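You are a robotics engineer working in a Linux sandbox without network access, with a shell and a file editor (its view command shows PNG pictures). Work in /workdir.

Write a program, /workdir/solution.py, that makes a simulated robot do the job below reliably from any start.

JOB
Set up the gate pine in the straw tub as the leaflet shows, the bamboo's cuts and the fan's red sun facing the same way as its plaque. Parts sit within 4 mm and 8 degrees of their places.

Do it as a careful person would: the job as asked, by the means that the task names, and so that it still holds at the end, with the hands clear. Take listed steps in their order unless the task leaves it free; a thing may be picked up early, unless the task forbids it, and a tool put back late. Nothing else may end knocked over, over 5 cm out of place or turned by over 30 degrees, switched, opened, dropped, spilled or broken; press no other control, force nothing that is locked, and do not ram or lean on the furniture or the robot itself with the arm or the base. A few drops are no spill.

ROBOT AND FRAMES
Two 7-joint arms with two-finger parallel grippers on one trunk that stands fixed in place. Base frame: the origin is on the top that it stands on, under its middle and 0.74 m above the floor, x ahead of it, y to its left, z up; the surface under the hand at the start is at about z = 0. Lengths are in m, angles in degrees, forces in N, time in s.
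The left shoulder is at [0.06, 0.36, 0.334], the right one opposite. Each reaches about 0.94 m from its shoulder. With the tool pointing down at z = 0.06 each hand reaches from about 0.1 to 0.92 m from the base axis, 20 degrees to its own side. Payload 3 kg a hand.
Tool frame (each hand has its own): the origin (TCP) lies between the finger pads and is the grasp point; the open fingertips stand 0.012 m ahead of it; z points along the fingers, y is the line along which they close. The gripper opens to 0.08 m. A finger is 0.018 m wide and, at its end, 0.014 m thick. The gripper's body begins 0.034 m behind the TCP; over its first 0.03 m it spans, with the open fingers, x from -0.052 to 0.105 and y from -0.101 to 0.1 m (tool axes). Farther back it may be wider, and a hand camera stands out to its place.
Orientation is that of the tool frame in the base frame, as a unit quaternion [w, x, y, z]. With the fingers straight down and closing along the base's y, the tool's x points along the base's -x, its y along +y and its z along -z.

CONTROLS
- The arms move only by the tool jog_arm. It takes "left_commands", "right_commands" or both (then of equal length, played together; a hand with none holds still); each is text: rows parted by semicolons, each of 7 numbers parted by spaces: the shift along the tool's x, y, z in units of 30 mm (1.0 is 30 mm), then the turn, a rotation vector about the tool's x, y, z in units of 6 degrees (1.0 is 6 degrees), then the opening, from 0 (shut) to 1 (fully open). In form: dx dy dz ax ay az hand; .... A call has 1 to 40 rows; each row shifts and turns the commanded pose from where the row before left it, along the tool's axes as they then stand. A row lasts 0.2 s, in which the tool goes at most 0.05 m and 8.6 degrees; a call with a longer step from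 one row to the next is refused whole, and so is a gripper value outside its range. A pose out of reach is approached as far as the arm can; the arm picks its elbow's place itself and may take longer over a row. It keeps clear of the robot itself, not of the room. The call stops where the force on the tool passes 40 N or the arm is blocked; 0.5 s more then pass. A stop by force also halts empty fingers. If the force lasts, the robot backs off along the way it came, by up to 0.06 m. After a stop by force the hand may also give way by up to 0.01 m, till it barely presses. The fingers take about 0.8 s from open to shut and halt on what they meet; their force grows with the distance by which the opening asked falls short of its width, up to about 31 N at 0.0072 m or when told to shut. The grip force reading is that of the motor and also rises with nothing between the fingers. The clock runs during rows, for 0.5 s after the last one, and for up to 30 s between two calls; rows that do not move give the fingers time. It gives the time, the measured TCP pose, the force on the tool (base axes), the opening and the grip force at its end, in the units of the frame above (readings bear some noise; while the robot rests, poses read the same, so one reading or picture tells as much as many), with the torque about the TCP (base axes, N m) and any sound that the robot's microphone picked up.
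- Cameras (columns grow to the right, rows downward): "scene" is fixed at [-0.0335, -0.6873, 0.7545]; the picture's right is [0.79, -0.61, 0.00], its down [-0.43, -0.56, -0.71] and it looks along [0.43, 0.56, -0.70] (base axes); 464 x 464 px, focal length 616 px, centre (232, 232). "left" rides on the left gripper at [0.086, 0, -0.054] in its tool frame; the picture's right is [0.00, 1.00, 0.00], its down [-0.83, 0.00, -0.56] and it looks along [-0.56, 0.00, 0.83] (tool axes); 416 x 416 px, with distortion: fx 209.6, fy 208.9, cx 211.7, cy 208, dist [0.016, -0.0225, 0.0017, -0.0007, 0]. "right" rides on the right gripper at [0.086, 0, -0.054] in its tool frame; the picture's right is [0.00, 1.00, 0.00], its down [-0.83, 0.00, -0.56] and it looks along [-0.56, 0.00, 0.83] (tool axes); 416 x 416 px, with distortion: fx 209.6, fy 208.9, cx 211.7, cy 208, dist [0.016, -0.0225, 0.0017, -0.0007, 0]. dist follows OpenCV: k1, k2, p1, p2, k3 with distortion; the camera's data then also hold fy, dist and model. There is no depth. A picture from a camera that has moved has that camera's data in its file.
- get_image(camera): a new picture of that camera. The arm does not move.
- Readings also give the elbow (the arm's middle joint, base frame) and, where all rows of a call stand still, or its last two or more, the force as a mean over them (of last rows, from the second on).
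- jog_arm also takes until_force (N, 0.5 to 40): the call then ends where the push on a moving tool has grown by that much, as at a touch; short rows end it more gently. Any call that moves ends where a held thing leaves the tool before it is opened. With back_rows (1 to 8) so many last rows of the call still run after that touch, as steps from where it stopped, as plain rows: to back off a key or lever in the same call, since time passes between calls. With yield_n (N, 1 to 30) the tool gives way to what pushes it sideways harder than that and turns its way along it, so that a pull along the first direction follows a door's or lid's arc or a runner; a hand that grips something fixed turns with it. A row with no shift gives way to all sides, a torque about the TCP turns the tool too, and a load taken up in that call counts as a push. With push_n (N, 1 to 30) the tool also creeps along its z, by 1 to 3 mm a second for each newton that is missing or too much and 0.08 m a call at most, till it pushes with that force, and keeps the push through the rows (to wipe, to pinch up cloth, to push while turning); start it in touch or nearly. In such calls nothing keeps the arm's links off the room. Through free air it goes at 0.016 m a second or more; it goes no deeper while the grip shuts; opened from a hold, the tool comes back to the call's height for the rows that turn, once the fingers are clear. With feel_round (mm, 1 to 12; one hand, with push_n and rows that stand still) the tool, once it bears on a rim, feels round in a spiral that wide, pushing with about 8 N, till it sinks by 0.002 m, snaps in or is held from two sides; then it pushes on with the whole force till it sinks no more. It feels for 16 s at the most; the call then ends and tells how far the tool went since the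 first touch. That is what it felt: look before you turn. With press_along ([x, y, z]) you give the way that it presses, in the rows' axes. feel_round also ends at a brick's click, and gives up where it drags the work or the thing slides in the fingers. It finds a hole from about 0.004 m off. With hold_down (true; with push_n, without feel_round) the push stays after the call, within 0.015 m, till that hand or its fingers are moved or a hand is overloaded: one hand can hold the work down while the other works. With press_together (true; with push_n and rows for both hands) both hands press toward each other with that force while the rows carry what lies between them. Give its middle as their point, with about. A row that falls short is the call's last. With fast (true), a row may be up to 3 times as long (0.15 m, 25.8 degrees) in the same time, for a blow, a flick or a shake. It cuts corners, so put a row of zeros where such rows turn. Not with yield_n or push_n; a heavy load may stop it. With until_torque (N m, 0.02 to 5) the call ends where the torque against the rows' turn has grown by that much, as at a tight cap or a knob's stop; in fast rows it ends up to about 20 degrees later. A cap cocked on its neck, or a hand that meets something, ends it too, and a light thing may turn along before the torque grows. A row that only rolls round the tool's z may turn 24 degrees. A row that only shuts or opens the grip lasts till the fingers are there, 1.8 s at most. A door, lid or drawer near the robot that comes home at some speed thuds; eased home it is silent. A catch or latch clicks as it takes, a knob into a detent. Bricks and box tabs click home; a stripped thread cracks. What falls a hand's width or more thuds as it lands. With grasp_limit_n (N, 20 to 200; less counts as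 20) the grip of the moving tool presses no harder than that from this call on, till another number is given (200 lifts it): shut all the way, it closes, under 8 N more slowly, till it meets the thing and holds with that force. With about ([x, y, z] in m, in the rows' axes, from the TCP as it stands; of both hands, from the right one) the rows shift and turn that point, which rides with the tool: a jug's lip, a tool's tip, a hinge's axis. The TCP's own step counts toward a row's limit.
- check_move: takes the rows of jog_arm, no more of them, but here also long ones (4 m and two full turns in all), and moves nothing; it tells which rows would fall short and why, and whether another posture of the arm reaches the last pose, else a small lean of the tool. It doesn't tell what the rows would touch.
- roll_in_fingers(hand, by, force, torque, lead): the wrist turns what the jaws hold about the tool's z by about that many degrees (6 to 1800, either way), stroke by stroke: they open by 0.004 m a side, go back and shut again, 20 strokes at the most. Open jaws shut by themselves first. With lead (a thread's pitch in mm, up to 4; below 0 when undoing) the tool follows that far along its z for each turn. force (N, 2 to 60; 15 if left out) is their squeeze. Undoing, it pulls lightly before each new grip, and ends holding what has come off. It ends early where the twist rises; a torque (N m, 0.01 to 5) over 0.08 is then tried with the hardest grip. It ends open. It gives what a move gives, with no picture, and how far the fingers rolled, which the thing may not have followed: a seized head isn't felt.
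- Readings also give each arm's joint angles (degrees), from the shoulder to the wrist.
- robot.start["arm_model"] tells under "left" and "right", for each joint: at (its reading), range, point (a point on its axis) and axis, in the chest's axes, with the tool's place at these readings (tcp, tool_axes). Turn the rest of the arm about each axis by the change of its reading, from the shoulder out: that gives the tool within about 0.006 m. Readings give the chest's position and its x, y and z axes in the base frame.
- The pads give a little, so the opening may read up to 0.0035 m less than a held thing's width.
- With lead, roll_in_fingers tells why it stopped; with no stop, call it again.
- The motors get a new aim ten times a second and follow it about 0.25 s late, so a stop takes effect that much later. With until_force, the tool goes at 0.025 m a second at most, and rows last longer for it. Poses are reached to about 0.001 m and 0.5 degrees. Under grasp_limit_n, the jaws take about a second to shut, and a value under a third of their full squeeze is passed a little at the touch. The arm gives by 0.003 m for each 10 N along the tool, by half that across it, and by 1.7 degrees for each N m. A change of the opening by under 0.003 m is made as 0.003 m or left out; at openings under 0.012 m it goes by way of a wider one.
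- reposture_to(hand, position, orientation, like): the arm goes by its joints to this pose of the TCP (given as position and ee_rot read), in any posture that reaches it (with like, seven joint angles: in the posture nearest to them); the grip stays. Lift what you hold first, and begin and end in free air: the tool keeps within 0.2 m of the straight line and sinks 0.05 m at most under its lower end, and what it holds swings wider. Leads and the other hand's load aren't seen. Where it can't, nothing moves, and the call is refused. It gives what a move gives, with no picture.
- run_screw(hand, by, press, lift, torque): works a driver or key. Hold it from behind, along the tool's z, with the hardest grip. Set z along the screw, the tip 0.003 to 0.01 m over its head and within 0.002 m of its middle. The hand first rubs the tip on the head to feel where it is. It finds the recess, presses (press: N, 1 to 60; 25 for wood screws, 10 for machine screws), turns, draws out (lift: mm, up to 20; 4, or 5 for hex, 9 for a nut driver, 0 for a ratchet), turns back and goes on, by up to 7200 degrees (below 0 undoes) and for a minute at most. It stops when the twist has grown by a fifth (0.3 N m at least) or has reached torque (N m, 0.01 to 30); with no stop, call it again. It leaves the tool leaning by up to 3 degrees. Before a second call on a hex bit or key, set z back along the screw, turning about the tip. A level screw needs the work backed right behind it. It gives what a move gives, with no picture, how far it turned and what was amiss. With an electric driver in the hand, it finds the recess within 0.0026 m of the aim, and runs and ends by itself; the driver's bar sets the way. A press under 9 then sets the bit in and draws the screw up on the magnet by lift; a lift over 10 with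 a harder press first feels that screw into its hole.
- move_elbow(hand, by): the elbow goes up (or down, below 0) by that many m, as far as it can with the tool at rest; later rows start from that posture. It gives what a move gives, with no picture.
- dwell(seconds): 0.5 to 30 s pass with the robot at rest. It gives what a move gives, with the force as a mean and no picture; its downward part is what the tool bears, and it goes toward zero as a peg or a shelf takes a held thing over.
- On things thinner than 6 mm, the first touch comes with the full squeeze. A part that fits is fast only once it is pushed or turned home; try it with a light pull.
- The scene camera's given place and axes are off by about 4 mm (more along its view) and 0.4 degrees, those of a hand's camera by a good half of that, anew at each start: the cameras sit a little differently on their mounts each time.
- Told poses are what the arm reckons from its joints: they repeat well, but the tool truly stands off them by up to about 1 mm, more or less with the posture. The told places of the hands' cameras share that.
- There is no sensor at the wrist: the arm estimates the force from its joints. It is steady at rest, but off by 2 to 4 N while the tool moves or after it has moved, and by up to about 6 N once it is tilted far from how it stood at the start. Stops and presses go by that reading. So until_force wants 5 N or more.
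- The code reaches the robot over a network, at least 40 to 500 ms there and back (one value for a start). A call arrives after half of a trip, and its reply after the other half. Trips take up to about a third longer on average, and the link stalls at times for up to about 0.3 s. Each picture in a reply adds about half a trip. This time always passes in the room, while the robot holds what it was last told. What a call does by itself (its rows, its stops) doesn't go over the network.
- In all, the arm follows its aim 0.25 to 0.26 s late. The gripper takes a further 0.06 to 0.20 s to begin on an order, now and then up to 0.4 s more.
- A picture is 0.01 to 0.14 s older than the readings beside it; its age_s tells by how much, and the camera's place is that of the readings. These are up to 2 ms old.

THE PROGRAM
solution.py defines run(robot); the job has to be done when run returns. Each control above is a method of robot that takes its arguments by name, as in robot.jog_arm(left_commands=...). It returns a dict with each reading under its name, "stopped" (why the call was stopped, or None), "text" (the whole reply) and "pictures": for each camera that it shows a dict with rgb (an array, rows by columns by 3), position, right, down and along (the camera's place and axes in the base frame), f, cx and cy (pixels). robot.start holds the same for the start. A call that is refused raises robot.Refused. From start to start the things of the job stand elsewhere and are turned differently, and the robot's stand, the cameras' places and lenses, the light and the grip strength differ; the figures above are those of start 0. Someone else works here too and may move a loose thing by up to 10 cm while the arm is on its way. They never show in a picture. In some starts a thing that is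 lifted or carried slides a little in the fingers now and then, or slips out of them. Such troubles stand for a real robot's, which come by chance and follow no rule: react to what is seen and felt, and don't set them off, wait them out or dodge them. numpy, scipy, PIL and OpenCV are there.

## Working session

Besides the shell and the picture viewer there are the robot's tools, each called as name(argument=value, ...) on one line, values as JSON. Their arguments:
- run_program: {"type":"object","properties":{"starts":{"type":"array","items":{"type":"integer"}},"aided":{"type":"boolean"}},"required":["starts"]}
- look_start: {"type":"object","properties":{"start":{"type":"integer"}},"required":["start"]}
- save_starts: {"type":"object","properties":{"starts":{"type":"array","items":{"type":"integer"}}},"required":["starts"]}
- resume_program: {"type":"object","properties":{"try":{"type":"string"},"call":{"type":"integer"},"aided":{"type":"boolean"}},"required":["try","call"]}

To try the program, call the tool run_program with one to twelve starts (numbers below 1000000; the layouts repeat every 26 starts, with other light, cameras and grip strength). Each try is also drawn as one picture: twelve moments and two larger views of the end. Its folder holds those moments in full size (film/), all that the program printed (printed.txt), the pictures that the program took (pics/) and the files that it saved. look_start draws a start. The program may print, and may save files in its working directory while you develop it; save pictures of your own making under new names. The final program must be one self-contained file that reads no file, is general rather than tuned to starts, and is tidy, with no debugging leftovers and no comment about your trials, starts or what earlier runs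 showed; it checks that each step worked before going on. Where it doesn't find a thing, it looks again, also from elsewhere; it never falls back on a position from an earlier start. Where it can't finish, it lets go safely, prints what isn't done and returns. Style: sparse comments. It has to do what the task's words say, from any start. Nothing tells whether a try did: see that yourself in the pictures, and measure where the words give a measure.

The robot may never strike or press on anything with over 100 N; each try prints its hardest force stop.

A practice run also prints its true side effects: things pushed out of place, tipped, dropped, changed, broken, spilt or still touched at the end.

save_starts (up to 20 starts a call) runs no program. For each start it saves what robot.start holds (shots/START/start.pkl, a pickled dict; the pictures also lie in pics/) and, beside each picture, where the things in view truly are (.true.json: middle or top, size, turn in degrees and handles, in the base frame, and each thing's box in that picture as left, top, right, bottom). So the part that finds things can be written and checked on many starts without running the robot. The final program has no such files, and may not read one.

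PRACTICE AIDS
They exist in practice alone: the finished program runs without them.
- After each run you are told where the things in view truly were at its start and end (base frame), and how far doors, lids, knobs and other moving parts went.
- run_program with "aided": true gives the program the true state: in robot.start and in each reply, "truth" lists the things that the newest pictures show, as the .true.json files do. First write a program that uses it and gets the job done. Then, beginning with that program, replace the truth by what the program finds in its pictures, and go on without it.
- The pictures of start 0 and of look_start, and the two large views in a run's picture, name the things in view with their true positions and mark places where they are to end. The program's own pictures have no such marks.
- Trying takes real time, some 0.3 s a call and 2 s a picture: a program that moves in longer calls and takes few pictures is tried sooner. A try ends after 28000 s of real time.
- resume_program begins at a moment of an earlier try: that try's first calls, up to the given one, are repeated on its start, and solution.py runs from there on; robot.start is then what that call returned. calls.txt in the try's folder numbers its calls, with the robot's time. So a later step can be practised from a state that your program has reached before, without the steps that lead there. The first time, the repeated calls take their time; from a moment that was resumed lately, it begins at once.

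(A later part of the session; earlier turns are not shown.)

```bash
cd /workdir; cat src/e_look*
```

```text
# ---------------------------------------------------------------- looking

CAMERA = pose((0.086, 0, -0.054), np.c_[Y, unit(np.array([-0.827, 0, -0.562])), unit(np.array([-0.562, 0, 0.827]))])
# Views over the left half of the table: the camera's place, what it looks at, its roll.
OVERVIEW = (((0.33, 0.24, 0.48), (0.22, 0.22, 0), 180), ((0.38, 0.33, 0.5), (0.42, 0.33, 0), 0),
            ((0.4, 0.33, 0.45), (0.58, 0.45, 0), 0), ((0.45, 0.07, 0.5), (0.43, 0.05, 0), 0))
MISSING, CLEAR = 0.25, 0.36


def aimed(at, target, roll):
    """Tool poses that put the hand's camera at a place and the target above the fingers in its picture."""
    along = unit(target - at)
    level = unit(np.cross(along, X) + 1e-6 * Y)
    R = np.stack([level, np.cross(along, level), along], -1) @ rot(2, roll) @ rot(0, -10 * DEG)
    return pose(at, R) @ inverse(CAMERA)


def landmarks(thing):
    """Points of a thing that a good view shows."""
    kind = thing.kind
    if kind == "tub":
        points = np.array([hole for name, hole in HOLES.items() if name != "ring"])
    elif kind == "ring":
        points = circle(RING_RADIUS, n=8)
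    else:
        whole = POLES[kind] if kind in POLES else FAN_LENGTH if kind == "fan" else SPRIGS[kind][1]
        points = np.array([0, 0.05, 0.15, 0.3, 0.5, 0.75, 0.85, 0.97])[:, None] * whole * Z
    return apply(thing.pose, points)


def in_sight(eyes, points, solids):
    """For each eye, the share of the points that nothing hides."""
    way = eyes[:, None] - points
    reach = np.minimum(np.arange(0.012, 0.36, 0.008), length(way)[..., None] - 0.01)
    ray = points[:, None] + unit(way)[:, :, None] * reach[..., None]
    return (distance(ray, solids, 0.004).min(-1) > 0.002).mean(-1)


class Viewer(Cell):
    def view(self, arm, thing, before):
        """A posture from which the arm's camera sees the thing well, from another side than before; its price."""
        points, axis, flat = landmarks(thing), thing.pose[:3, 2], thing.kind in ("tub", "ring")
        other, others = self.other(arm), [t for t in self.things if t is not thing and not t.lost]
        buried = distance(points, [s for t in others for s in t.solids()], 0.01) < -0.002
        points = points if buried.all() else points[~buried]
        target = (points.min(0) + points.max(0)) / 2
        reach = max(0.15, 1.7 * length(points - target).max())
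        up, around, far = product((-10, 8, 24, 40, 56, 72), range(0, 360, 15), (1, 1.3, 1.7)).T
        ways = rot(2, around * DEG) @ rot(1, -up * DEG) @ X
        eyes = target + reach * far[:, None] * ways
        alike = ("bamboo", "leaf", "wood") if thing.kind in SPRIGS else ("bamboo", "leaf")
        confusing = [s for t in others if t.colour in alike for s in t.solids()]
        cost = 18 - 14 * in_sight(eyes, points, self.surroundings([thing]) + other.base + other.solids())
        cost += 3 * (far - 1) + 2 * (up < 20) + 40 * np.maximum(0.1 - eyes[:, 0], 0)
        cost -= 4 * in_sight(2 * target - eyes, points, confusing)
        along = abs(ways @ axis)
        cost += 10 * np.maximum(0.75 - along, 0) if flat else np.interp(along, (0.7, 0.87, 1), (0, 1.7, 10))
        if (thing.kind in POLES or thing.kind == "fan") and not before:
            cost += 4 * np.maximum(0.6 + ways @ thing.pose[:3, 1], 0)
        for shot in before:
            sights = [v if flat else v - (v @ axis)[..., None] * axis for v in (ways, shot.eye - target)]
            cost += 10 / len(before) * np.maximum(0.85 - np.sin(angle_between(*sights)), 0)
            cost += 15 * np.maximum(0.5 - angle_between(ways, shot.eye - target), 0)
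        cost[gap(pose(eyes), np.array([[0, 0, 0, 0.02]]), self.obstacles(arm)) < 0.03] = np.inf
        order = np.argsort(cost)[:np.isfinite(cost).sum()]
        for some in np.split(order, [50, 130]):
            pick, roll = product(some, range(0, 360, 30)).reshape(-1, 2).T
            pick = pick.astype(int)
            tools = aimed(eyes[pick], target, roll * DEG)
            seen = apply(inverse(tools @ CAMERA), points)
            u, v = seen[..., 0] / seen[..., 2], seen[..., 1] / seen[..., 2]
            outside = ((abs(u) > 0.85) | (v < -0.85) | (v > np.where(abs(u) < 0.2, 0.6, 0.22))).mean(-1)
            q, price = self.nearest_posture(arm, tools, cost[pick] + 14 * outside)
            if q is not None:
                return q, price
        return None, np.inf

    def riders(self, base):
        """The parts that stand in, or lie on, a tub or stand."""
        if base.loose or base.pose is None:
            return []
        parts = [t for t in self.things if t.loose and not t.lost and not self.holder(t)]
        return [t for t in parts if distance(np.maximum(place(t.pose) - 0.012 * Z, [-9, -9, 0.01]), base.solids(), 0.01) < 0]

    def shift(self, thing, to):
        for rider in self.riders(thing):
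            rider.pose = to @ inverse(thing.pose) @ rider.pose
        thing.pose = to

    def review(self, shot):
        """Follows the things that someone has pushed aside, and gives them."""
        news, fixed = [], [rider for base in self.things for rider in self.riders(base)]
        for thing in self.things:
            if thing.lost or thing.kind == "corner" or thing in fixed or self.holder(thing):
                continue
            was = quality(thing, [shot], if_hidden=1)
            if was < 0.45:
                found = seek_slid(thing, shot)
                gain = np.diff(agreement(thing.marks, np.array([thing.pose, found]), [shot], 0.005)[0])[0]
                better = gain > 20 and quality(thing, [shot], found) > max(0.5, was + 0.2)
                if better and departure(thing, found, thing.pose) > 0.008:
                    self.shift(thing, found)
                    news.append(thing)
        return news

    def snap(self, arm):
        picture = self.robot.get_image(camera=arm.name)["pictures"][arm.name]
        if arm.gain is None:
            arm.gain = grey_gain(picture["rgb"])
        shot = Shot(picture, arm, self.body + self.left.solids() + self.right.solids(), self.things)
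        shot.news = self.review(shot)
        return shot

    def look_at(self, thing, arms, before):
        """One more close picture of the thing, by the arm that is better placed."""
        for _ in range(3):
            q, price, arm = min(((*self.view(arm, thing, before), arm) for arm in arms), key=lambda v: v[1])
            if q is None:
                break
            with suppress(Blocked):
                self.travel(arm, q)
                return self.snap(arm)
        raise Blocked(f"no view of the {thing.kind}")

    def overview(self, scatter):
        """Pictures of the whole table from above."""
        shots, rolls = [], np.arange(-45, 46, 15)
        self.rest(*self.arms)
        for arm in self.arms:
            for at, target, roll in OVERVIEW if not arm.held else ():
                at, target = [at, target] * np.array([1, -arm.side, 1]) + RNG.normal(0, scatter, (2, 3)) * [[1, 1, 0.5], [2, 2, 0]]
                tools = aimed(np.tile(at, (len(rolls), 1)), target, (roll + rolls) * DEG)
                q = self.nearest_posture(arm, tools, abs(rolls) / 30)[0]
                with suppress(Blocked):
                    if q is not None:
                        self.travel(arm, q)
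                        shots.append(self.snap(arm))
            self.rest(arm)
        return shots


# ---------------------------------------------------------------- finding and measuring

class Watcher(Viewer):
    def sockets(self, part):
        """The floors of the holes in which the part may stand."""
        if not part.loose or part.kind == "ring":
            return []
        if part.kind in POLES:
            stand, floors = self.the("pole stand"), POLE_STAND_HOLES
        else:
            stand, floors = self.the("sprig stand"), np.r_[SPRIG_STAND_HOLES, SPRIG_STAND_HOLES * [-1, -1, 1]]
        holes = np.array([hole for name, hole in HOLES.items()
                          if name != "ring" and (name in POLES) == (part.kind in POLES)]) - HOLE_DEPTH * Z
        return [p for base, points in ((stand, floors), (self.tub, holes)) if not base.lost for p in apply(base.pose, points)]

    def find(self, thing, shots):
        if thing.kind == "corner":
            fits = [anneal(thing, shots, pose(product(np.arange(0.6, 1.0, 0.01), np.arange(0.5, 1.0, 0.01), [0])), 0.006)]
        else:
            known = [t for t in self.things if not t.lost and t.kind != "corner" and t not in self.riders(thing)]
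            fits = [seek(thing, shots, [s for t in known for s in t.solids()]) for _ in range(1 if thing.loose else 2)]
        if self.sockets(thing):
            standing, score = seek_standing(thing, shots, np.array(self.sockets(thing)))
            fits.append((standing, score if thing.round else 2 * score))
        was, thing.pose = thing.pose, max(fits, key=lambda fit: fit[1])[0]
        if thing.pose is not None:
            adjust([thing], shots)
            thing.lost = quality(thing, shots) < (0.3 if thing.loose else 0.42)
            if thing.kind == "ring":
                flat = abs(thing.pose[2, 2]) > 0.96 and thing.pose[2, 3] < 0.02
                upright = thing.pose @ pose(R=rot(0, np.pi * (thing.pose[2, 2] < 0)))
                thing.pose = pose(place(upright) * [1, 1, 0]) if flat else upright
            if thing.loose:
                thing.settle(0.014 * (thing.pose[2, 2] < 0.9))
        found, thing.pose = thing.pose, was
        if not thing.lost:
            self.shift(thing, found)
        return not thing.lost

    def search(self, wanted, arms=()):
        """Looks over the table, from new places each time, until the wanted things are found."""
        for scatter in (0, 0.05, 0.08, 0.08):
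            if any(thing.lost for thing in wanted):
                shots = self.overview(scatter)
                fixtures = [t for t in self.things if t.lost and not t.loose and self.find(t, shots)]
                if fixtures and arms:
                    adjust(fixtures, shots, arms=arms)
                for part in self.things:
                    if part.lost and part.loose:
                        self.find(part, shots)
        for thing in wanted:
            if thing.lost:
                raise Trouble(f"the {thing.kind} is not to be found")

    def sort_poles(self, shots):
        """Tells the poles in the stand apart by their heights."""
        stand, poles = self.the("pole stand"), [self.the(kind) for kind in POLES]
        for pole in poles:
            pole.lost = True
        adjust([stand], shots)
        fits = [[seek_standing(pole, shots, foot[None]) for foot in apply(stand.pose, POLE_STAND_HOLES)] for pole in poles]
        order = max(itertools.permutations(range(3)), key=lambda ks: sum(row[k][1] for row, k in zip(fits, ks)))
        for pole, row, k in zip(poles, fits, order):
            pole.pose, pole.lost = row[k][0], False

    def calibrate(self):
        """Learns from the holes of the tub how the cameras sit on the hands."""
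        for _ in range(4):
            self.search([self.tub])
            shots = []
            for arm in self.arms:
                own = []
                with suppress(Blocked):
                    for _ in range(3):
                        own.append(self.look_at(self.tub, [arm], own))
                shots += own
                self.rest(arm)
            refit(self.tub, shots)
            adjust([self.tub], shots, (8, 4, 2, 2), self.arms)
            fits = [quality(self.tub, [shot]) for shot in shots]
            if min(fits) > CLEAR and np.mean(fits) > 0.55 and not any(self.tub in shot.news for shot in shots[1:]):
                return
            self.tub.lost = fits[-1] < CLEAR
            for arm in self.arms:
                arm.eye = np.eye(4)

    def survey(self):
        for arm in self.arms:
            self.jog(arm, [shifted(arm.tool, [-0.03, 0, max(0.4 - arm.tool[2, 3], 0)])], step=0.04)
        with suppress(Trouble):
            self.search([t for t in self.things if t.kind not in ("pot", "twine")], self.arms)
        self.unseen = UNSEEN[1:] if self.the("corner").lost else []
        self.calibrate()
        if sum(t.kind in POLES for t in self.riders(self.the("pole stand"))) > 1:
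            shots = []
            for _ in range(2):
                shots.append(self.look_at(self.the("tall pole"), self.arms, shots))
            self.sort_poles(shots)

    def chances(self, part, n=1500):
        """Families of poses into which the part may have got."""
        def scattered(shift, turn):
            return nudged(part.pose, part.token, RNG.normal(size=(n, 6)) * np.repeat([shift, turn], 3))

        holder = self.holder(part)
        along = part.pose @ pose(np.arange(-0.051 if holder else 0, 0.05, 0.003)[:, None] * Z)
        families = [np.vstack([along, slips(part, holder.tool) if holder else scattered(0.008, 0.2)])]
        if part.kind in SPRIGS:
            families += [scattered(0.003, 0.25), scattered(0.001, 1.2)]
        elif not part.round:
            families.append((along[:, None] @ TURNS).reshape(-1, 4, 4))
        feet = [p for p in self.sockets(part) if length((p - place(part.pose))[:2]) < 0.015]
        return families + ([standing_on(np.array(feet))] if feet and not holder else [])

    def fit(self, part, shots):
        """Fits the part to close pictures, along with the tub if that is near and in sight; whether the result is precise."""
        refit(part, shots, *self.chances(part))
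        near = length((place(part.pose) - place(self.tub.pose))[:2]) < 0.12
        both = near and tally(self.tub, shots)[0] > 36
        doubt = np.sqrt(np.diag(adjust([part, self.tub] if both else [part], shots)[0]))
        clear = sum(quality(part, [shot]) > CLEAR for shot in shots if shot.arm.held is not part)
        part.settle()
        if near and part.kind == "ring" and len(shots) < 3:
            return False
        enough = 0.002 if near and part.kind in SPRIGS and not self.holder(part) else 0.001
        return clear > 1 and doubt[:2].max() < enough and doubt[5] < 1.5 * DEG

    def measure(self, part, arms, own=()):
        """Looks at the part from new sides until its pose is precise; whether it was there."""
        shots, start = [], part.pose
        for _ in range(5):
            try:
                shot = self.look_at(part, arms, shots)
            except Blocked:
                if len(shots) + len(own) < 2:
                    raise
                self.fit(part, [*shots, *own])
                break
            if part in shot.news or self.tub in shot.news:
                shots, start = [], part.pose
            shots.append(shot)
            if len(shots) > 1:
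                if self.fit(part, [*shots, *own]):
                    return True
                if quality(part, shots) < MISSING:
                    part.pose = start
                    if not own:
                        break
        return quality(part, shots) > CLEAR

    def locate(self, part):
        for _ in range(3):
            self.search([self.tub, part])
            self.rest(*self.arms)
            if self.measure(part, self.arms) and gap(part.pose, balls_of(part.shape), self.surroundings([part])) < 0.012:
                return
            part.lost = True
        raise Trouble(f"the {part.kind} does not show clearly")

    def confirm(self, arm, thing):
        """Makes sure by one picture that the thing is still where it was."""
        shot = self.snap(arm)
        if thing in shot.news or quality(thing, [shot], if_hidden=1) < MISSING:
            thing.lost = thing is self.tub and thing not in shot.news
            raise Trouble(f"the {thing.kind} has moved")
        return shot

    def regrip(self, holder, was):
        """Takes over the measured pose of the held part; gives by how much it has changed."""
        part = holder.held
        holder.grip, holder.span = inverse(part.pose) @ holder.tool, holder.width + PADS
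        return departure(part, part.pose, was)

    def gauge(self, holder):
        """Measures with both cameras how the part sits in the hand."""
        was = holder.held.pose
        self.measure(holder.held, [self.other(holder)], [self.snap(holder)])
        return self.regrip(holder, was)

    def slippage(self, holder):
        """How far the part has plainly shifted in the hand, going by one picture from each camera."""
        part, was = holder.held, holder.held.pose
        shots = [self.snap(arm) for arm in self.arms]
        refit(part, shots, *self.chances(part))
        if quality(part, shots) < max(quality(part, shots, was) + 0.15, CLEAR):
            part.pose = was
        return self.regrip(holder, was)
```

```bash
cd /workdir; cat src/d_vision*
```

```text
# ---------------------------------------------------------------- how the things look

# Ranges of hue, saturation and brightness, and how well plain black passes for the colour.
COLOURS = {"red": ((-6, 9), (0.5, 2), (0, 300), 0.3),
           "clay": ((9, 18), (0.48, 0.75), (15, 200), 0),
           "bark": ((16, 27), (0.3, 0.65), (0, 160), 0.5),
           "wood": ((24, 33), (0.24, 0.58), (20, 300), 0),
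           "straw": ((34, 46), (0.4, 0.8), (25, 300), 0),
           "cream": ((35, 62), (0.09, 0.37), (85, 300), 0),
           "bamboo": ((58, 98), (0.28, 0.7), (0, 300), 0.3),
           "leaf": ((98, 128), (0.26, 0.7), (0, 300), 0.4),
           "purple": ((-80, -22), (0.26, 0.8), (0, 300), 0.5),
           "paper": ((-180, 180), (-1, 0.09), (165, 300), 0),
           "grey": ((-180, 180), (-1, 0.13), (25, 300), 0)}

# Bits of outline. Each lies off its centre by the radii, square to its tangent and to the line of sight,
# and counts only where that direction has a share of more than "least" along "face",
# and the line of sight one of less than "steep" along the thing's z.
Marks = namedtuple("Marks", "colour centre tangent radii face least width sharp steep")


def marks(colour, centre, tangent, radii=0.0, face=0.0, least=-1.0, width=0.012, sharp=1.0):
    n = len(centre)
    vectors = [np.broadcast_to(v, (n, 3)) for v in (centre, unit(tangent), np.add(radii, 1e-6), face)]
    return Marks(np.full(n, colour), *vectors, *(np.broadcast_to(v, n) for v in (least, width, sharp, 2.0)))


def joined(*groups):
    return Marks(*map(np.concatenate, zip(*groups)))


def both_ways(some):
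    return joined(some, some._replace(tangent=-some.tangent))


def along(points):
    return np.roll(points, -1, 0) - np.roll(points, 1, 0)


def tube(colour, radius, low, high, step, **more):
    centres = np.linspace(low, high, int((high - low) / step) + 1)[:, None] * Z
    return both_ways(marks(colour, centres, Z, radius, width=radius, **more))


def blob(colour, height, radius, half, sharp=0.25):
    k = np.arange(30)
    ways = rot(2, 2.4 * k) @ rot(1, np.arccos(1 - (k + 0.5) / 15)) @ Z
    return marks(colour, 0 * ways + height * Z, ways, [radius, radius, half], sharp=sharp)


def rim(colour, points, up, tangents=None, **more):
    """The border of a flat face, which lies to the left of the points."""
    tangents = along(points) if tangents is None else tangents
    return marks(colour, points, tangents, face=unit(np.cross(tangents, up)), least=0.22, **more)


def ridge(colour, points, one, other, **more):
    """The edge between two faces with these normals, while the one shows and the other is hidden."""
    face = unit(one + other)
    return marks(colour, points, np.cross(one, other), face=face, least=(face * one).sum(-1), **more)


def polygon(corners, step):
    """Points on the sides, and the sides' directions."""
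    corners = np.array(corners, float)
    points, tangents = [], []
    for a, b in zip(corners, np.roll(corners, -1, 0)):
        n = int(length(b - a) / step) + 1
        points += list(a + (np.arange(n)[:, None] + 0.5) / n * (b - a))
        tangents += [unit(b - a)] * n
    return np.array(points), np.array(tangents)


def rectangle(x0, x1, y0, y1, step):
    return polygon([(x0, y0, 0), (x1, y0, 0), (x1, y1, 0), (x0, y1, 0)], step)


def stem_marks(colour, top):
    return joined(tube(colour, STEM_RADIUS - 0.0006, 0.007, top - 0.003, 0.005),
                  both_ways(ridge(colour, circle(0.003, n=8), circle(1, n=8), -Z, width=0.004)))


def pole_marks(whole):
    outward, slope = circle(1, n=28), CUT_HEIGHT / POLE_RADIUS / 2
    cut, bore = (r * (outward + slope * outward[:, 1:2] * Z) + (whole - CUT_HEIGHT / 2) * Z for r in (POLE_RADIUS, BORE_RADIUS))
    up = unit(np.array([0, -slope, 1]))
    sides = tube("bamboo", POLE_RADIUS, 0.008, whole - 0.012, 0.009, face=Y)
    return joined(sides._replace(least=1 - 2 * (whole - sides.centre[:, 2]) / CUT_HEIGHT),
                  both_ways(ridge("bamboo", circle(POLE_RADIUS - 0.0015, n=16), circle(1, n=16), -Z)),
                  rim("cream", cut, up, width=0.002), rim("cream", bore[::-1], up, width=0.002),
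                  ridge("bamboo", cut, outward, up, width=0.005))


def fan_marks():
    arc = rot(1, np.linspace(43, -43, 5) * DEG) @ (0.044 * Z) + 0.081 * Z
    points, tangents = polygon([(0.004, 0, 0.085), *arc, (-0.004, 0, 0.085)], 0.007)
    outward = np.cross(tangents, -Y)
    sun = circle(0.0095, n=24) @ rot(0, 90 * DEG).T + [0, -BLADE / 2, 0.11]
    faces = rim("red", sun, -Y, width=0.005), rim("straw", sun * [-0.6, -1, 1], Y, width=0.003, sharp=0.0)
    edges = [ridge("straw", (points + side * BLADE / 2)[:-2], outward[:-2], side, width=0.003) for side in (Y, -Y)]
    return joined(stem_marks("red", FAN_STEM), *faces, both_ways(joined(*edges)))


def tub_marks():
    holes = [hole + circle(BIG_HOLE, n=16) if name in POLES else hole + circle(SMALL_HOLE, n=12)
             for name, hole in HOLES.items() if name != "ring"]
    return joined(rim("cream", circle(0.089, TUB_TOP, 30), Z, sharp=0.1),
                  *(rim("cream", hole[::-1], Z, width=0.005) for hole in holes))


def block_marks(solid):
    x, y, z = solid.half
    points, tangents = rectangle(-x, x, -y, y, 0.016)
    outward = np.cross(tangents, Z)
    return joined(both_ways(ridge("wood", points + 2 * z * Z, outward, Z)), ridge("wood", points, outward, -Z, sharp=0.5))


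def marks_of(kind):
    if kind in POLES:
        return pole_marks(POLES[kind])
    if kind in SPRIGS:
        stem, whole, radius = SPRIGS[kind]
        if kind == "pine":  # the needles' tips hardly show
            whole, radius = whole - 0.005, radius - 0.0015
        head = blob(token_of(kind)[0], (stem + whole) / 2, radius - 0.0005, (whole - stem) / 2)
        stalk = stem_marks("bamboo" if kind == "cabbage" else "bark", stem)
        below = (stem + whole) / 2 - stalk.centre[:, 2]
        return joined(stalk._replace(steep=np.sqrt(np.maximum(1 - (radius / below) ** 2, 0))), head)
    if kind == "ring":
        rope = circle(RING_RADIUS, n=32)
        return both_ways(marks("straw", rope, along(rope), ROPE_RADIUS, width=0.004))
    if kind == "leaflet":
        points, tangents = rectangle(-0.21, 0.21, 0, 0.297, 0.025)
        R = axes(LEAFLET_FACE)
        return rim("paper", apply(LEAFLET_FACE, points), R[:, 2], tangents @ R.T, width=0.007)
    if kind == "corner":
        points, tangents = rectangle(-0.7, 0, -1.2, 0, 0.03)
        keep = (points[:, :2] == 0).any(1)
        return rim("grey", points[keep], Z, tangents[keep], width=0.03)
    if kind == "pot":
        return joined(rim("clay", circle(0.08, 0.14, 24), Z), ridge("clay", circle(0.052, 0, 16), circle(1, n=16), -Z))
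    if kind == "twine":
        return joined(*(blob("leaf", z, 0.036, 0.022) for z in (0.022, 0.052)))
    return fan_marks() if kind == "fan" else tub_marks() if kind == "tub" else block_marks(solids_of(kind)[0])


def token_of(kind):
    """A point of the thing that shows a telling colour from all sides."""
    if kind in POLES:
        return "bamboo", POLES[kind] / 2 * Z
    if kind in SPRIGS:
        return {"pine": "leaf", "berry": "red", "cabbage": "leaf purple"}[kind], sum(SPRIGS[kind][:2]) / 2 * Z
    colour, point = {"ring": ("straw", RING_RADIUS * X), "fan": ("straw", 0.105 * Z), "tub": ("cream", TUB_TOP * Z),
                     "leaflet": ("paper", (0, -0.04, 0.1)), "corner": ("grey", (-0.05, -0.05, 0)),
                     "pot": ("clay", 0.07 * Z), "twine": ("leaf", 0.036 * Z)}.get(kind, ("wood", 0.04 * Z))
    return colour, np.array(point)


# ---------------------------------------------------------------- pictures

def band(value, span, soft):
    return np.clip(np.minimum(value - span[0], span[1] - value) / soft + 1, 0, 1)


def sample(image, u, v):
    u, v = (np.ascontiguousarray(c, np.float32).reshape(len(c), -1) for c in (u, v))
    return cv2.remap(image, u, v, cv2.INTER_LINEAR, borderMode=cv2.BORDER_REPLICATE)


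def grey_gain(rgb):
    """Gains for the three colours that make the table grey."""
    smooth = cv2.blur(rgb[:len(rgb) * 2 // 3].astype(np.float32), (5, 5)).reshape(-1, 3) + 4
    smooth = smooth[(smooth[:, 1] > 50) & (smooth[:, 1] < 200)]
    casts, cast = np.log(smooth / smooth[:, 1:2]), np.zeros(3)
    for reach in (0.35, 0.2, 0.1, 0.06, 0.04):
        apart = length(casts - cast)
        cast = casts[apart <= max(reach, apart.min())].mean(0)
    return np.exp(-cast)


class Shot:
    """A picture from a hand's camera, and what of the robot was in the way."""

    def __init__(self, picture, arm, robot_solids, things):
        self.arm, self.things, self.drift = arm, things, np.eye(4)
        self.told = pose(picture["position"], np.c_[picture["right"], picture["down"], picture["along"]])
        self.f = picture["f"]
        self.lens = np.array([[self.f, 0, picture["cx"]], [0, picture.get("fy", self.f), picture["cy"]], [0, 0, 1]])
        self.size = picture["rgb"].shape[1::-1]
        maps = cv2.initUndistortRectifyMap(self.lens, np.array(picture.get("dist", [0.0] * 5)), None, self.lens,
                                           self.size, cv2.CV_32FC1)
        rgb = cv2.remap(picture["rgb"].astype(np.float32), *maps, cv2.INTER_CUBIC, borderMode=cv2.BORDER_REPLICATE)
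        rgb = np.clip(rgb, 0, 255)
        self.rgb = cv2.GaussianBlur((rgb * arm.gain ** (1 - (rgb / 255) ** 4)).astype(np.float32), (0, 0), 0.6)
        u, v = np.meshgrid(*(np.arange(0.5, n, 2) for n in self.size))
        self.rays = unit(np.stack([u, v, np.ones_like(u)], -1) @ np.linalg.inv(self.lens).T).astype(np.float32)
        self.shades, self.depths = {}, {}
        apart = [s for s in robot_solids if distance(self.eye, [s], 0.02) > 0.005]
        self.robot_depth = self.depth = self.depth_of(apart)
        self.robot_depth[[0, -1]] = self.robot_depth[:, [0, -1]] = 0

    @property
    def camera(self):
        return self.told @ self.arm.eye @ self.drift

    @property
    def eye(self):
        return place(self.camera)

    def shade(self, colours):
        """For each pixel, how well it passes for one of the colours."""
        if colours not in self.shades:
            r, g, b = cv2.split(self.rgb)
            across, up, bright = r - (g + b) / 2, 0.866 * (g - b), self.rgb.max(-1)
            hue, chroma = np.arctan2(up, across) / DEG, np.hypot(across, up)
            fits = []
            for hues, saturations, brightness, black in map(COLOURS.get, colours.split()):
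                fits += [band(hue, hues, 4 + 90 / (chroma + 2)) * band(chroma / (bright + 10), saturations, 0.07)
                         * band(bright, brightness, 25), black * band(bright, (-1, 9), 9)]
            self.shades[colours] = np.max(fits, axis=0).astype(np.float32)
        return self.shades[colours]

    def depth_of(self, solids):
        """At half the resolution, the distance to the first of the solids."""
        rays = self.rays.reshape(-1, 3)
        out = np.full(len(rays), 9, np.float32)
        for s in solids:
            local = (inverse(s.pose) @ self.camera).astype(np.float32)
            eye, far, reach = place(local), length(place(local)), length(s.half) + 0.003
            live = np.flatnonzero(rays @ (-eye @ axes(local)) > (np.sqrt(far ** 2 - reach ** 2) if far > reach else -9))
            ways, t = axes(local) @ rays[live].T, np.full(len(live), max(far - reach, 0.005), np.float32)
            last = np.full(len(live), 9.0)
            for _ in range(30):
                d = solid_distance(s, eye[:, None] + ways * t)
                hit = d < 0.001
                out[live[hit]] = np.minimum(out[live[hit]], (t + d)[hit])
                on = ~hit & (d < last)
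                live, ways, t, last = live[on], ways[:, on], (t + d)[on], d[on]
                if not len(live):
                    break
        return out.reshape(self.rays.shape[:2])

    def look_for(self, thing, alone=False):
        """Notes what hides the thing. Alone, it is also taken as hidden wherever a thing of its colour stands."""
        self.depth = self.robot_depth
        for other in self.things:
            if other is thing or other.lost or other.kind == "corner":
                continue
            if other not in self.depths or abs(self.depths[other][0] - other.pose).max() > 0.002:
                self.depths[other] = other.pose, self.depth_of(other.solids())
            depth = self.depths[other][1]
            alike = alone and thing.colour.startswith(other.colour)
            self.depth = np.minimum(self.depth, np.where(depth < 9, 0, depth) if alike else depth)

    def pixels(self, seen):
        """Column and row of points in the camera's frame."""
        z = np.maximum(seen[..., 2], 1e-3)
        return self.lens[0, 0] * seen[..., 0] / z + self.lens[0, 2], self.lens[1, 1] * seen[..., 1] / z + self.lens[1, 2]

    def shows(self, seen):
        u, v = (np.clip(c / 2, 0, n - 1).astype(int) for c, n in zip(self.pixels(seen), self.depth.shape[::-1]))
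        return (length(seen) < self.depth[v, u] + 0.002) & (seen[..., 2] > 0.02)

    def shades_at(self, colours, seen):
        """Shades at points that are given along the second axis for these colours."""
        u, v = self.pixels(seen)
        out = np.zeros(u.shape, np.float32)
        for name in np.unique(colours):
            some = colours == name
            out[:, some] = sample(self.shade(name), u[:, some], v[:, some])
        return out

    def outline(self, some, poses):
        """In the camera's frame: the marks' points and outward directions, and which of them can be seen."""
        T = (inverse(self.camera) @ poses).astype(np.float32)
        centre, tangent, radii, face = (v.astype(np.float32) for v in some[1:5])
        sight = centre - place(inverse(T)).astype(np.float32)[..., None, :]
        outward = unit(np.cross(sight, tangent))
        points = apply(T, centre + radii * unit(radii * outward))
        valid = ((outward * face).sum(-1) > some.least) & (-sight[..., 2] < some.steep * length(sight)) & self.shows(points)
        return points, outward @ flip(axes(T)), valid


# ---------------------------------------------------------------- fitting

def agreement(some, poses, shots, blur):
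    """For each pose, the sum of how well the marks lie on a border of their colour, and how many were in sight."""
    total, count = 0.0, 0.0
    spread = 0.3 + 0.7 * (np.arange(len(some.least)) * 0.618 % 1)
    for shot in shots:
        points, outward, valid = shot.outline(some, poses)
        step = np.maximum(blur * spread, 1.6 * points[..., 2] / shot.f).astype(np.float32)
        inside = shot.shades_at(some.colour, points - np.minimum(step, some.width)[..., None] * outward)
        outside = shot.shades_at(some.colour, points + step[..., None] * outward)
        total = total + (valid * inside * (1 - 0.7 * outside)).sum(-1)
        count = count + valid.sum(-1)
    return total, count


def nudged(poses, pivots, change):
    """The poses shifted, and turned about the pivots, in their own axes."""
    return poses @ pose(pivots + change[..., :3], to_matrix(change[..., 3:])) @ pose(-pivots)


def scores(thing, poses, shots, blur):
    total, count = agreement(thing.marks, poses, shots, blur)
    return total - 0.3 * count


def lookalikes(thing, T, shot, n):
    """Poses in which the thing looks much the same in the picture as at T."""
    sight = unit(place(inverse(T) @ shot.camera) - thing.token)
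    shift, turn = RNG.normal(size=(2, n, 1))
    return nudged(T, RNG.choice(thing.marks.centre, n), np.c_[0.012 * shift * sight, 0.25 * turn * unit(np.cross(sight, Z))])


def anneal(thing, shots, poses, spread, bonus=lambda poses: 0.0):
    """Breeds from the poses that agree best, in ever finer steps from the spread down; the best pose and its score."""
    size = max(length(np.ptp(thing.marks.centre, axis=0)), 0.05)
    turns = np.array([1.5, 1.5, 6 if thing.kind in POLES or thing.kind == "fan" else 2.5]) / size
    for shot in shots:
        shot.look_for(thing, alone=True)
    for k, step in enumerate(np.geomspace(spread, 0.0012, 13)):
        score = scores(thing, poses, shots, 0.002 + step) + bonus(poses)
        order = np.argsort(-score)[:20]
        best = poses[order[0]], score[order[0]]
        change = RNG.normal(size=(220, 6)) * np.r_[1, 1, 1, turns] * step * thing.freedom
        change *= (RNG.random((220, 6)) < 0.5) * np.exp(RNG.normal(-0.3, 0.7, (220, 1)))
        poses = np.vstack([poses[order], nudged(poses[RNG.choice(order, 220)], RNG.choice(thing.marks.centre, 220), change)])
        if k % 3 == 1 and thing.loose:
            poses = np.vstack([poses, *(lookalikes(thing, best[0], shot, 750 // len(shots)) for shot in shots)])
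        if k % 3 == 2:
            swings = nudged(best[0], thing.token, RNG.normal(size=(400, 6)) * [0.001, 0.001, 0.001, 0.4, 0.4, 0])
            slides = best[0] @ pose(np.linspace(-0.15, 0.15, 0 if thing.loose else 60)[:, None] * X)
            poses = np.vstack([poses, slides, swings if thing.round else best[0] @ spin(np.arange(4, 360, 4) * DEG)])
    return best


def find_edges(thing, shot, reach):
    """The likeliest edge within so many pixels of each mark: the marks' centres and radii, the normals of the planes
    through the camera and the edges, and weights."""
    shot.look_for(thing)
    points, outward, valid = shot.outline(thing.marks, thing.pose)
    some, points, outward = Marks(*(v[valid] for v in thing.marks)), points[valid], outward[valid]
    if not valid.any():
        return points, np.zeros(0), points, np.zeros(0)
    offsets = np.arange(-reach - 2, reach + 2.1, 0.5)
    pixel = length(points) / shot.f
    line = points + offsets[:, None, None] * pixel[:, None] * outward
    tone, shade = sample(shot.rgb, *shot.pixels(line)), shot.shades_at(some.colour, line)
    slope = length(tone[4:] - tone[:-4])
    before, here, after = slope[1:-3], slope[2:-2], slope[3:-1]
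    merit = (here >= before) * (here >= after) * here / (here + 14 + 0.15 * tone[4:-4].mean(-1))
    merit *= (0.1 + np.maximum(shade[:-8], shade[1:-7])) * (1 - 0.6 * shade[8:])
    best = (merit * np.exp(-(offsets[4:-4, None] / reach) ** 2 / 2)).argmax(0), np.arange(len(points))
    bend = np.maximum(2 * here[best] - before[best] - after[best], 1e-6)
    offset = offsets[4:-4][best[0]] + np.clip((after[best] - before[best]) / bend / 4, -0.25, 0.25)
    sight = unit(points + (offset * pixel)[:, None] * outward)
    planes = unit(outward - (outward * sight).sum(-1, keepdims=True) * sight)
    radii = ((points - apply(inverse(shot.camera) @ thing.pose, some.centre)) * outward).sum(-1)
    return some.centre, radii, planes, some.sharp * merit[best]


def adjust(things, shots, reaches=(5, 3, 2), arms=()):
    """Puts the things' outlines on their edges. Each shot may have drifted a little, and the cameras of the given arms
    may sit differently on their hands. Gives the covariance of each thing's pose, in its own axes."""
    priors = [np.repeat([0.005, 0.08], 3) * thing.freedom + 1e-7 for thing in things]
    priors += [np.repeat([0.0005, 0.0015], 3)] * len(shots) + [np.repeat([0.003, 0.005], 3)] * len(arms)
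    block = {key: slice(6 * k, 6 * k + 6) for k, key in enumerate([*things, *shots, *arms])}
    prior = np.concatenate(priors)
    for reach in reaches:
        rows, offs, weights = [], [], []
        for thing, shot in itertools.product(things, shots):
            centres, radii, planes, weight = find_edges(thing, shot, reach)
            T = inverse(shot.camera) @ thing.pose
            seen, turned = apply(T, centres), planes @ axes(T)
            row = np.zeros((len(seen), len(prior)))
            row[:, block[thing]] = np.c_[turned, np.cross(centres, turned)]
            for key in {shot, shot.arm} & set(block):
                row[:, block[key]] = -np.c_[planes, np.cross(seen, planes)]
            scale = shot.f / length(seen)
            rows.append(scale[:, None] * row)
            offs.append(scale * ((seen * planes).sum(-1) + radii))
            weights.append(weight)
        J, offs, weights = map(np.concatenate, (rows, offs, weights))
        past = np.zeros(len(prior))
        for key, T in [(shot, shot.drift) for shot in shots] + [(arm, arm.eye) for arm in arms]:
            past[block[key]] = np.r_[place(T), to_vector(axes(T))]
        x = np.zeros(len(prior))
        for _ in range(8):
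            w = 3 * weights / (1 + ((offs + J @ x) / (0.6 * reach)) ** 2) ** 2
            doubt = np.linalg.inv(J.T @ (w[:, None] * J) + np.diag(prior ** -2.0))
            x = -doubt @ (J.T @ (w * offs) + past / prior ** 2)
        for keys, name in ((things, "pose"), (shots, "drift"), (arms, "eye")):
            for key in keys:
                setattr(key, name, nudged(getattr(key, name), 0 * Z, x[block[key]]))
    return [doubt[block[thing], block[thing]] for thing in things]


def tally(thing, shots, where=None):
    """The agreement of the thing where it is taken to be, or at the given pose."""
    for shot in shots:
        shot.look_for(thing)
    total, count = agreement(thing.marks, (thing.pose if where is None else where)[None], shots, 0.005)
    return total[0], count[0]


def quality(thing, shots, where=None, if_hidden=0.0):
    """From 0 to 1: how well the thing shows."""
    total, count = tally(thing, shots, where)
    return (total + 6 * if_hidden) / (count + 6)


def token_places(thing, shots, count):
    """The places over the table from which the thing's telling colour shows best."""
    heights = np.arange(0.006, 0.14, 0.012) if thing.loose else [thing.token[2]]
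    grid = np.stack(np.meshgrid(np.arange(-0.14, 0.86, 0.007), np.arange(-0.85, 0.92, 0.007), heights), -1)
    grid = grid.reshape(len(grid), -1, 3).astype(np.float32)
    votes = 0.0
    for shot in shots:
        shot.look_for(thing, alone=True)
        seen = apply(inverse(shot.camera).astype(np.float32), grid)
        shade = cv2.GaussianBlur(shot.shade(thing.colour), (0, 0), 1.2 if thing.loose else 7)
        votes = votes + shot.shows(seen) * (sample(shade, *shot.pixels(seen)) - 0.35)
    votes, grid = votes.ravel(), grid.reshape(-1, 3)
    votes, grid = votes[votes > 0.15], grid[votes > 0.15]
    out = []
    while len(votes) and len(out) < count:
        out.append(grid[votes.argmax()])
        far = length(grid - out[-1]) > (0.05 if thing.loose else 0.1)
        votes, grid = votes[far], grid[far]
    return out


def seek(thing, shots, solids):
    """The best pose and score of the thing anywhere on the table, turned any way and clear of the solids."""
    balls = balls_of(thing.shape)[::2]

    def resting(poses):
        if not thing.loose:
            return np.zeros(len(poses))
        low = (apply(poses, balls[:, :3])[..., 2] - balls[:, 3]).min(-1)
        sunk = -np.minimum(low, gap(poses, balls, solids))
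        return -2000 * np.maximum(sunk - 0.004, 0) - 300 * np.maximum(low - 0.08, 0) - 100 * np.maximum(low - 0.004, 0)

    best, n = (None, 0.0), 4000
    for point in token_places(thing, shots, 5 if thing.loose else 3):
        R = rot(2, RNG.uniform(-np.pi, np.pi, n))
        scatter = RNG.normal(size=(n, 3)) * [0.04, 0.04, 0]
        if thing.kind == "leaflet":  # it stands more or less facing the robot
            R, scatter = rot(2, RNG.normal(-np.pi / 2, 0.25, n)), scatter * [1.2, 3, 0]
        elif thing.loose:
            level = (thing.kind != "ring") * np.pi / 2 + RNG.normal(0, 0.1, n)
            R = R @ rot(0, np.where(RNG.random(n) < 0.3, level, np.arccos(RNG.uniform(-1, 1, n)))) @ rot(2, RNG.uniform(0, 7, n))
            scatter = RNG.normal(size=(n, 3)) * ([0.02, 0.02, 0.004] if thing.kind in POLES else 0.004)
        seeds = pose(point + scatter, R) @ pose(-thing.token)
        seeds = seeds[np.argsort(-resting(seeds).clip(max=-2), kind="stable")[:1200]]
        best = max(best, anneal(thing, shots, seeds, 0.006 if thing.loose else 0.015, resting), key=lambda b: b[1])
    return best


def standing_on(feet):
    return (pose(feet[:, None]) @ TURNS).reshape(-1, 4, 4)


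def seek_standing(thing, shots, feet):
    """The best pose and score of the thing upright on one of the points."""
    def firm(poses):
        off = length(place(poses)[:, None] - feet).min(1)
        return -(off / 0.003) ** 2 - (angle_between(poses[:, :3, 2], Z) / (3 * DEG)) ** 2

    return anneal(thing, shots, standing_on(feet), 0.003, firm)


def seek_slid(thing, shot, n=2500):
    """The best pose of the thing if it was pushed over the table."""
    points = thing.marks.centre[::9]
    heights, middle = apply(thing.pose, points)[:, 2], apply(thing.pose, points).mean(0)
    slides = pose(middle + RNG.uniform(-0.11, 0.11, (n, 3)) * [1, 1, 0], rot(2, RNG.normal(0, 0.2, n))) @ pose(-middle)
    return anneal(thing, [shot], slides @ thing.pose, 0.008,
                  lambda poses: -2000 * abs(apply(poses, points)[..., 2] - heights).max(-1))[0]


def departure(thing, poses, start):
    """How far the thing's outline gets from where it is at the start pose."""
    if thing.kind == "ring":
        return length(place(poses) - place(start)) + RING_RADIUS * length(poses[..., :3, 2] - start[:3, 2])
    points = thing.marks.centre[::7] * ([0, 0, 1] if thing.round else 1)
    return length(apply(poses, points) - apply(start, points)).max(-1)


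def refit(thing, shots, *families):
    """Looks for the thing near where it is taken to be, and from each family of poses."""
    def likely(poses):
        return -1.5 * np.log(1 + (departure(thing, poses, start) / 0.004) ** 2)

    start = thing.pose
    change = RNG.normal(size=(300, 6)) * np.repeat([0.003, 0.04], 3) * thing.freedom
    near = np.vstack([start[None], nudged(start, thing.token, change)])
    best = max((anneal(thing, shots, seeds, 0.004, likely) for seeds in (near, *families)), key=lambda fit: fit[1])[0]
    thing.pose = best @ spin(-heading(inverse(start) @ best)) if thing.round else best


def slips(part, tool, n=1500):
    """Poses that a held part may have taken between the fingers."""
    change = RNG.normal(size=(n, 6)) * [0.009, 0.002, 0.009, 0.3, 0.45, 0.3] * (RNG.random((n, 6)) < 0.45)
    poses = nudged(tool, 0 * Z, change) @ inverse(tool) @ part.pose
    return poses @ pose(RNG.normal(0, 0.012, (n, 1)) * (RNG.random((n, 1)) < 0.3) * Z)
```

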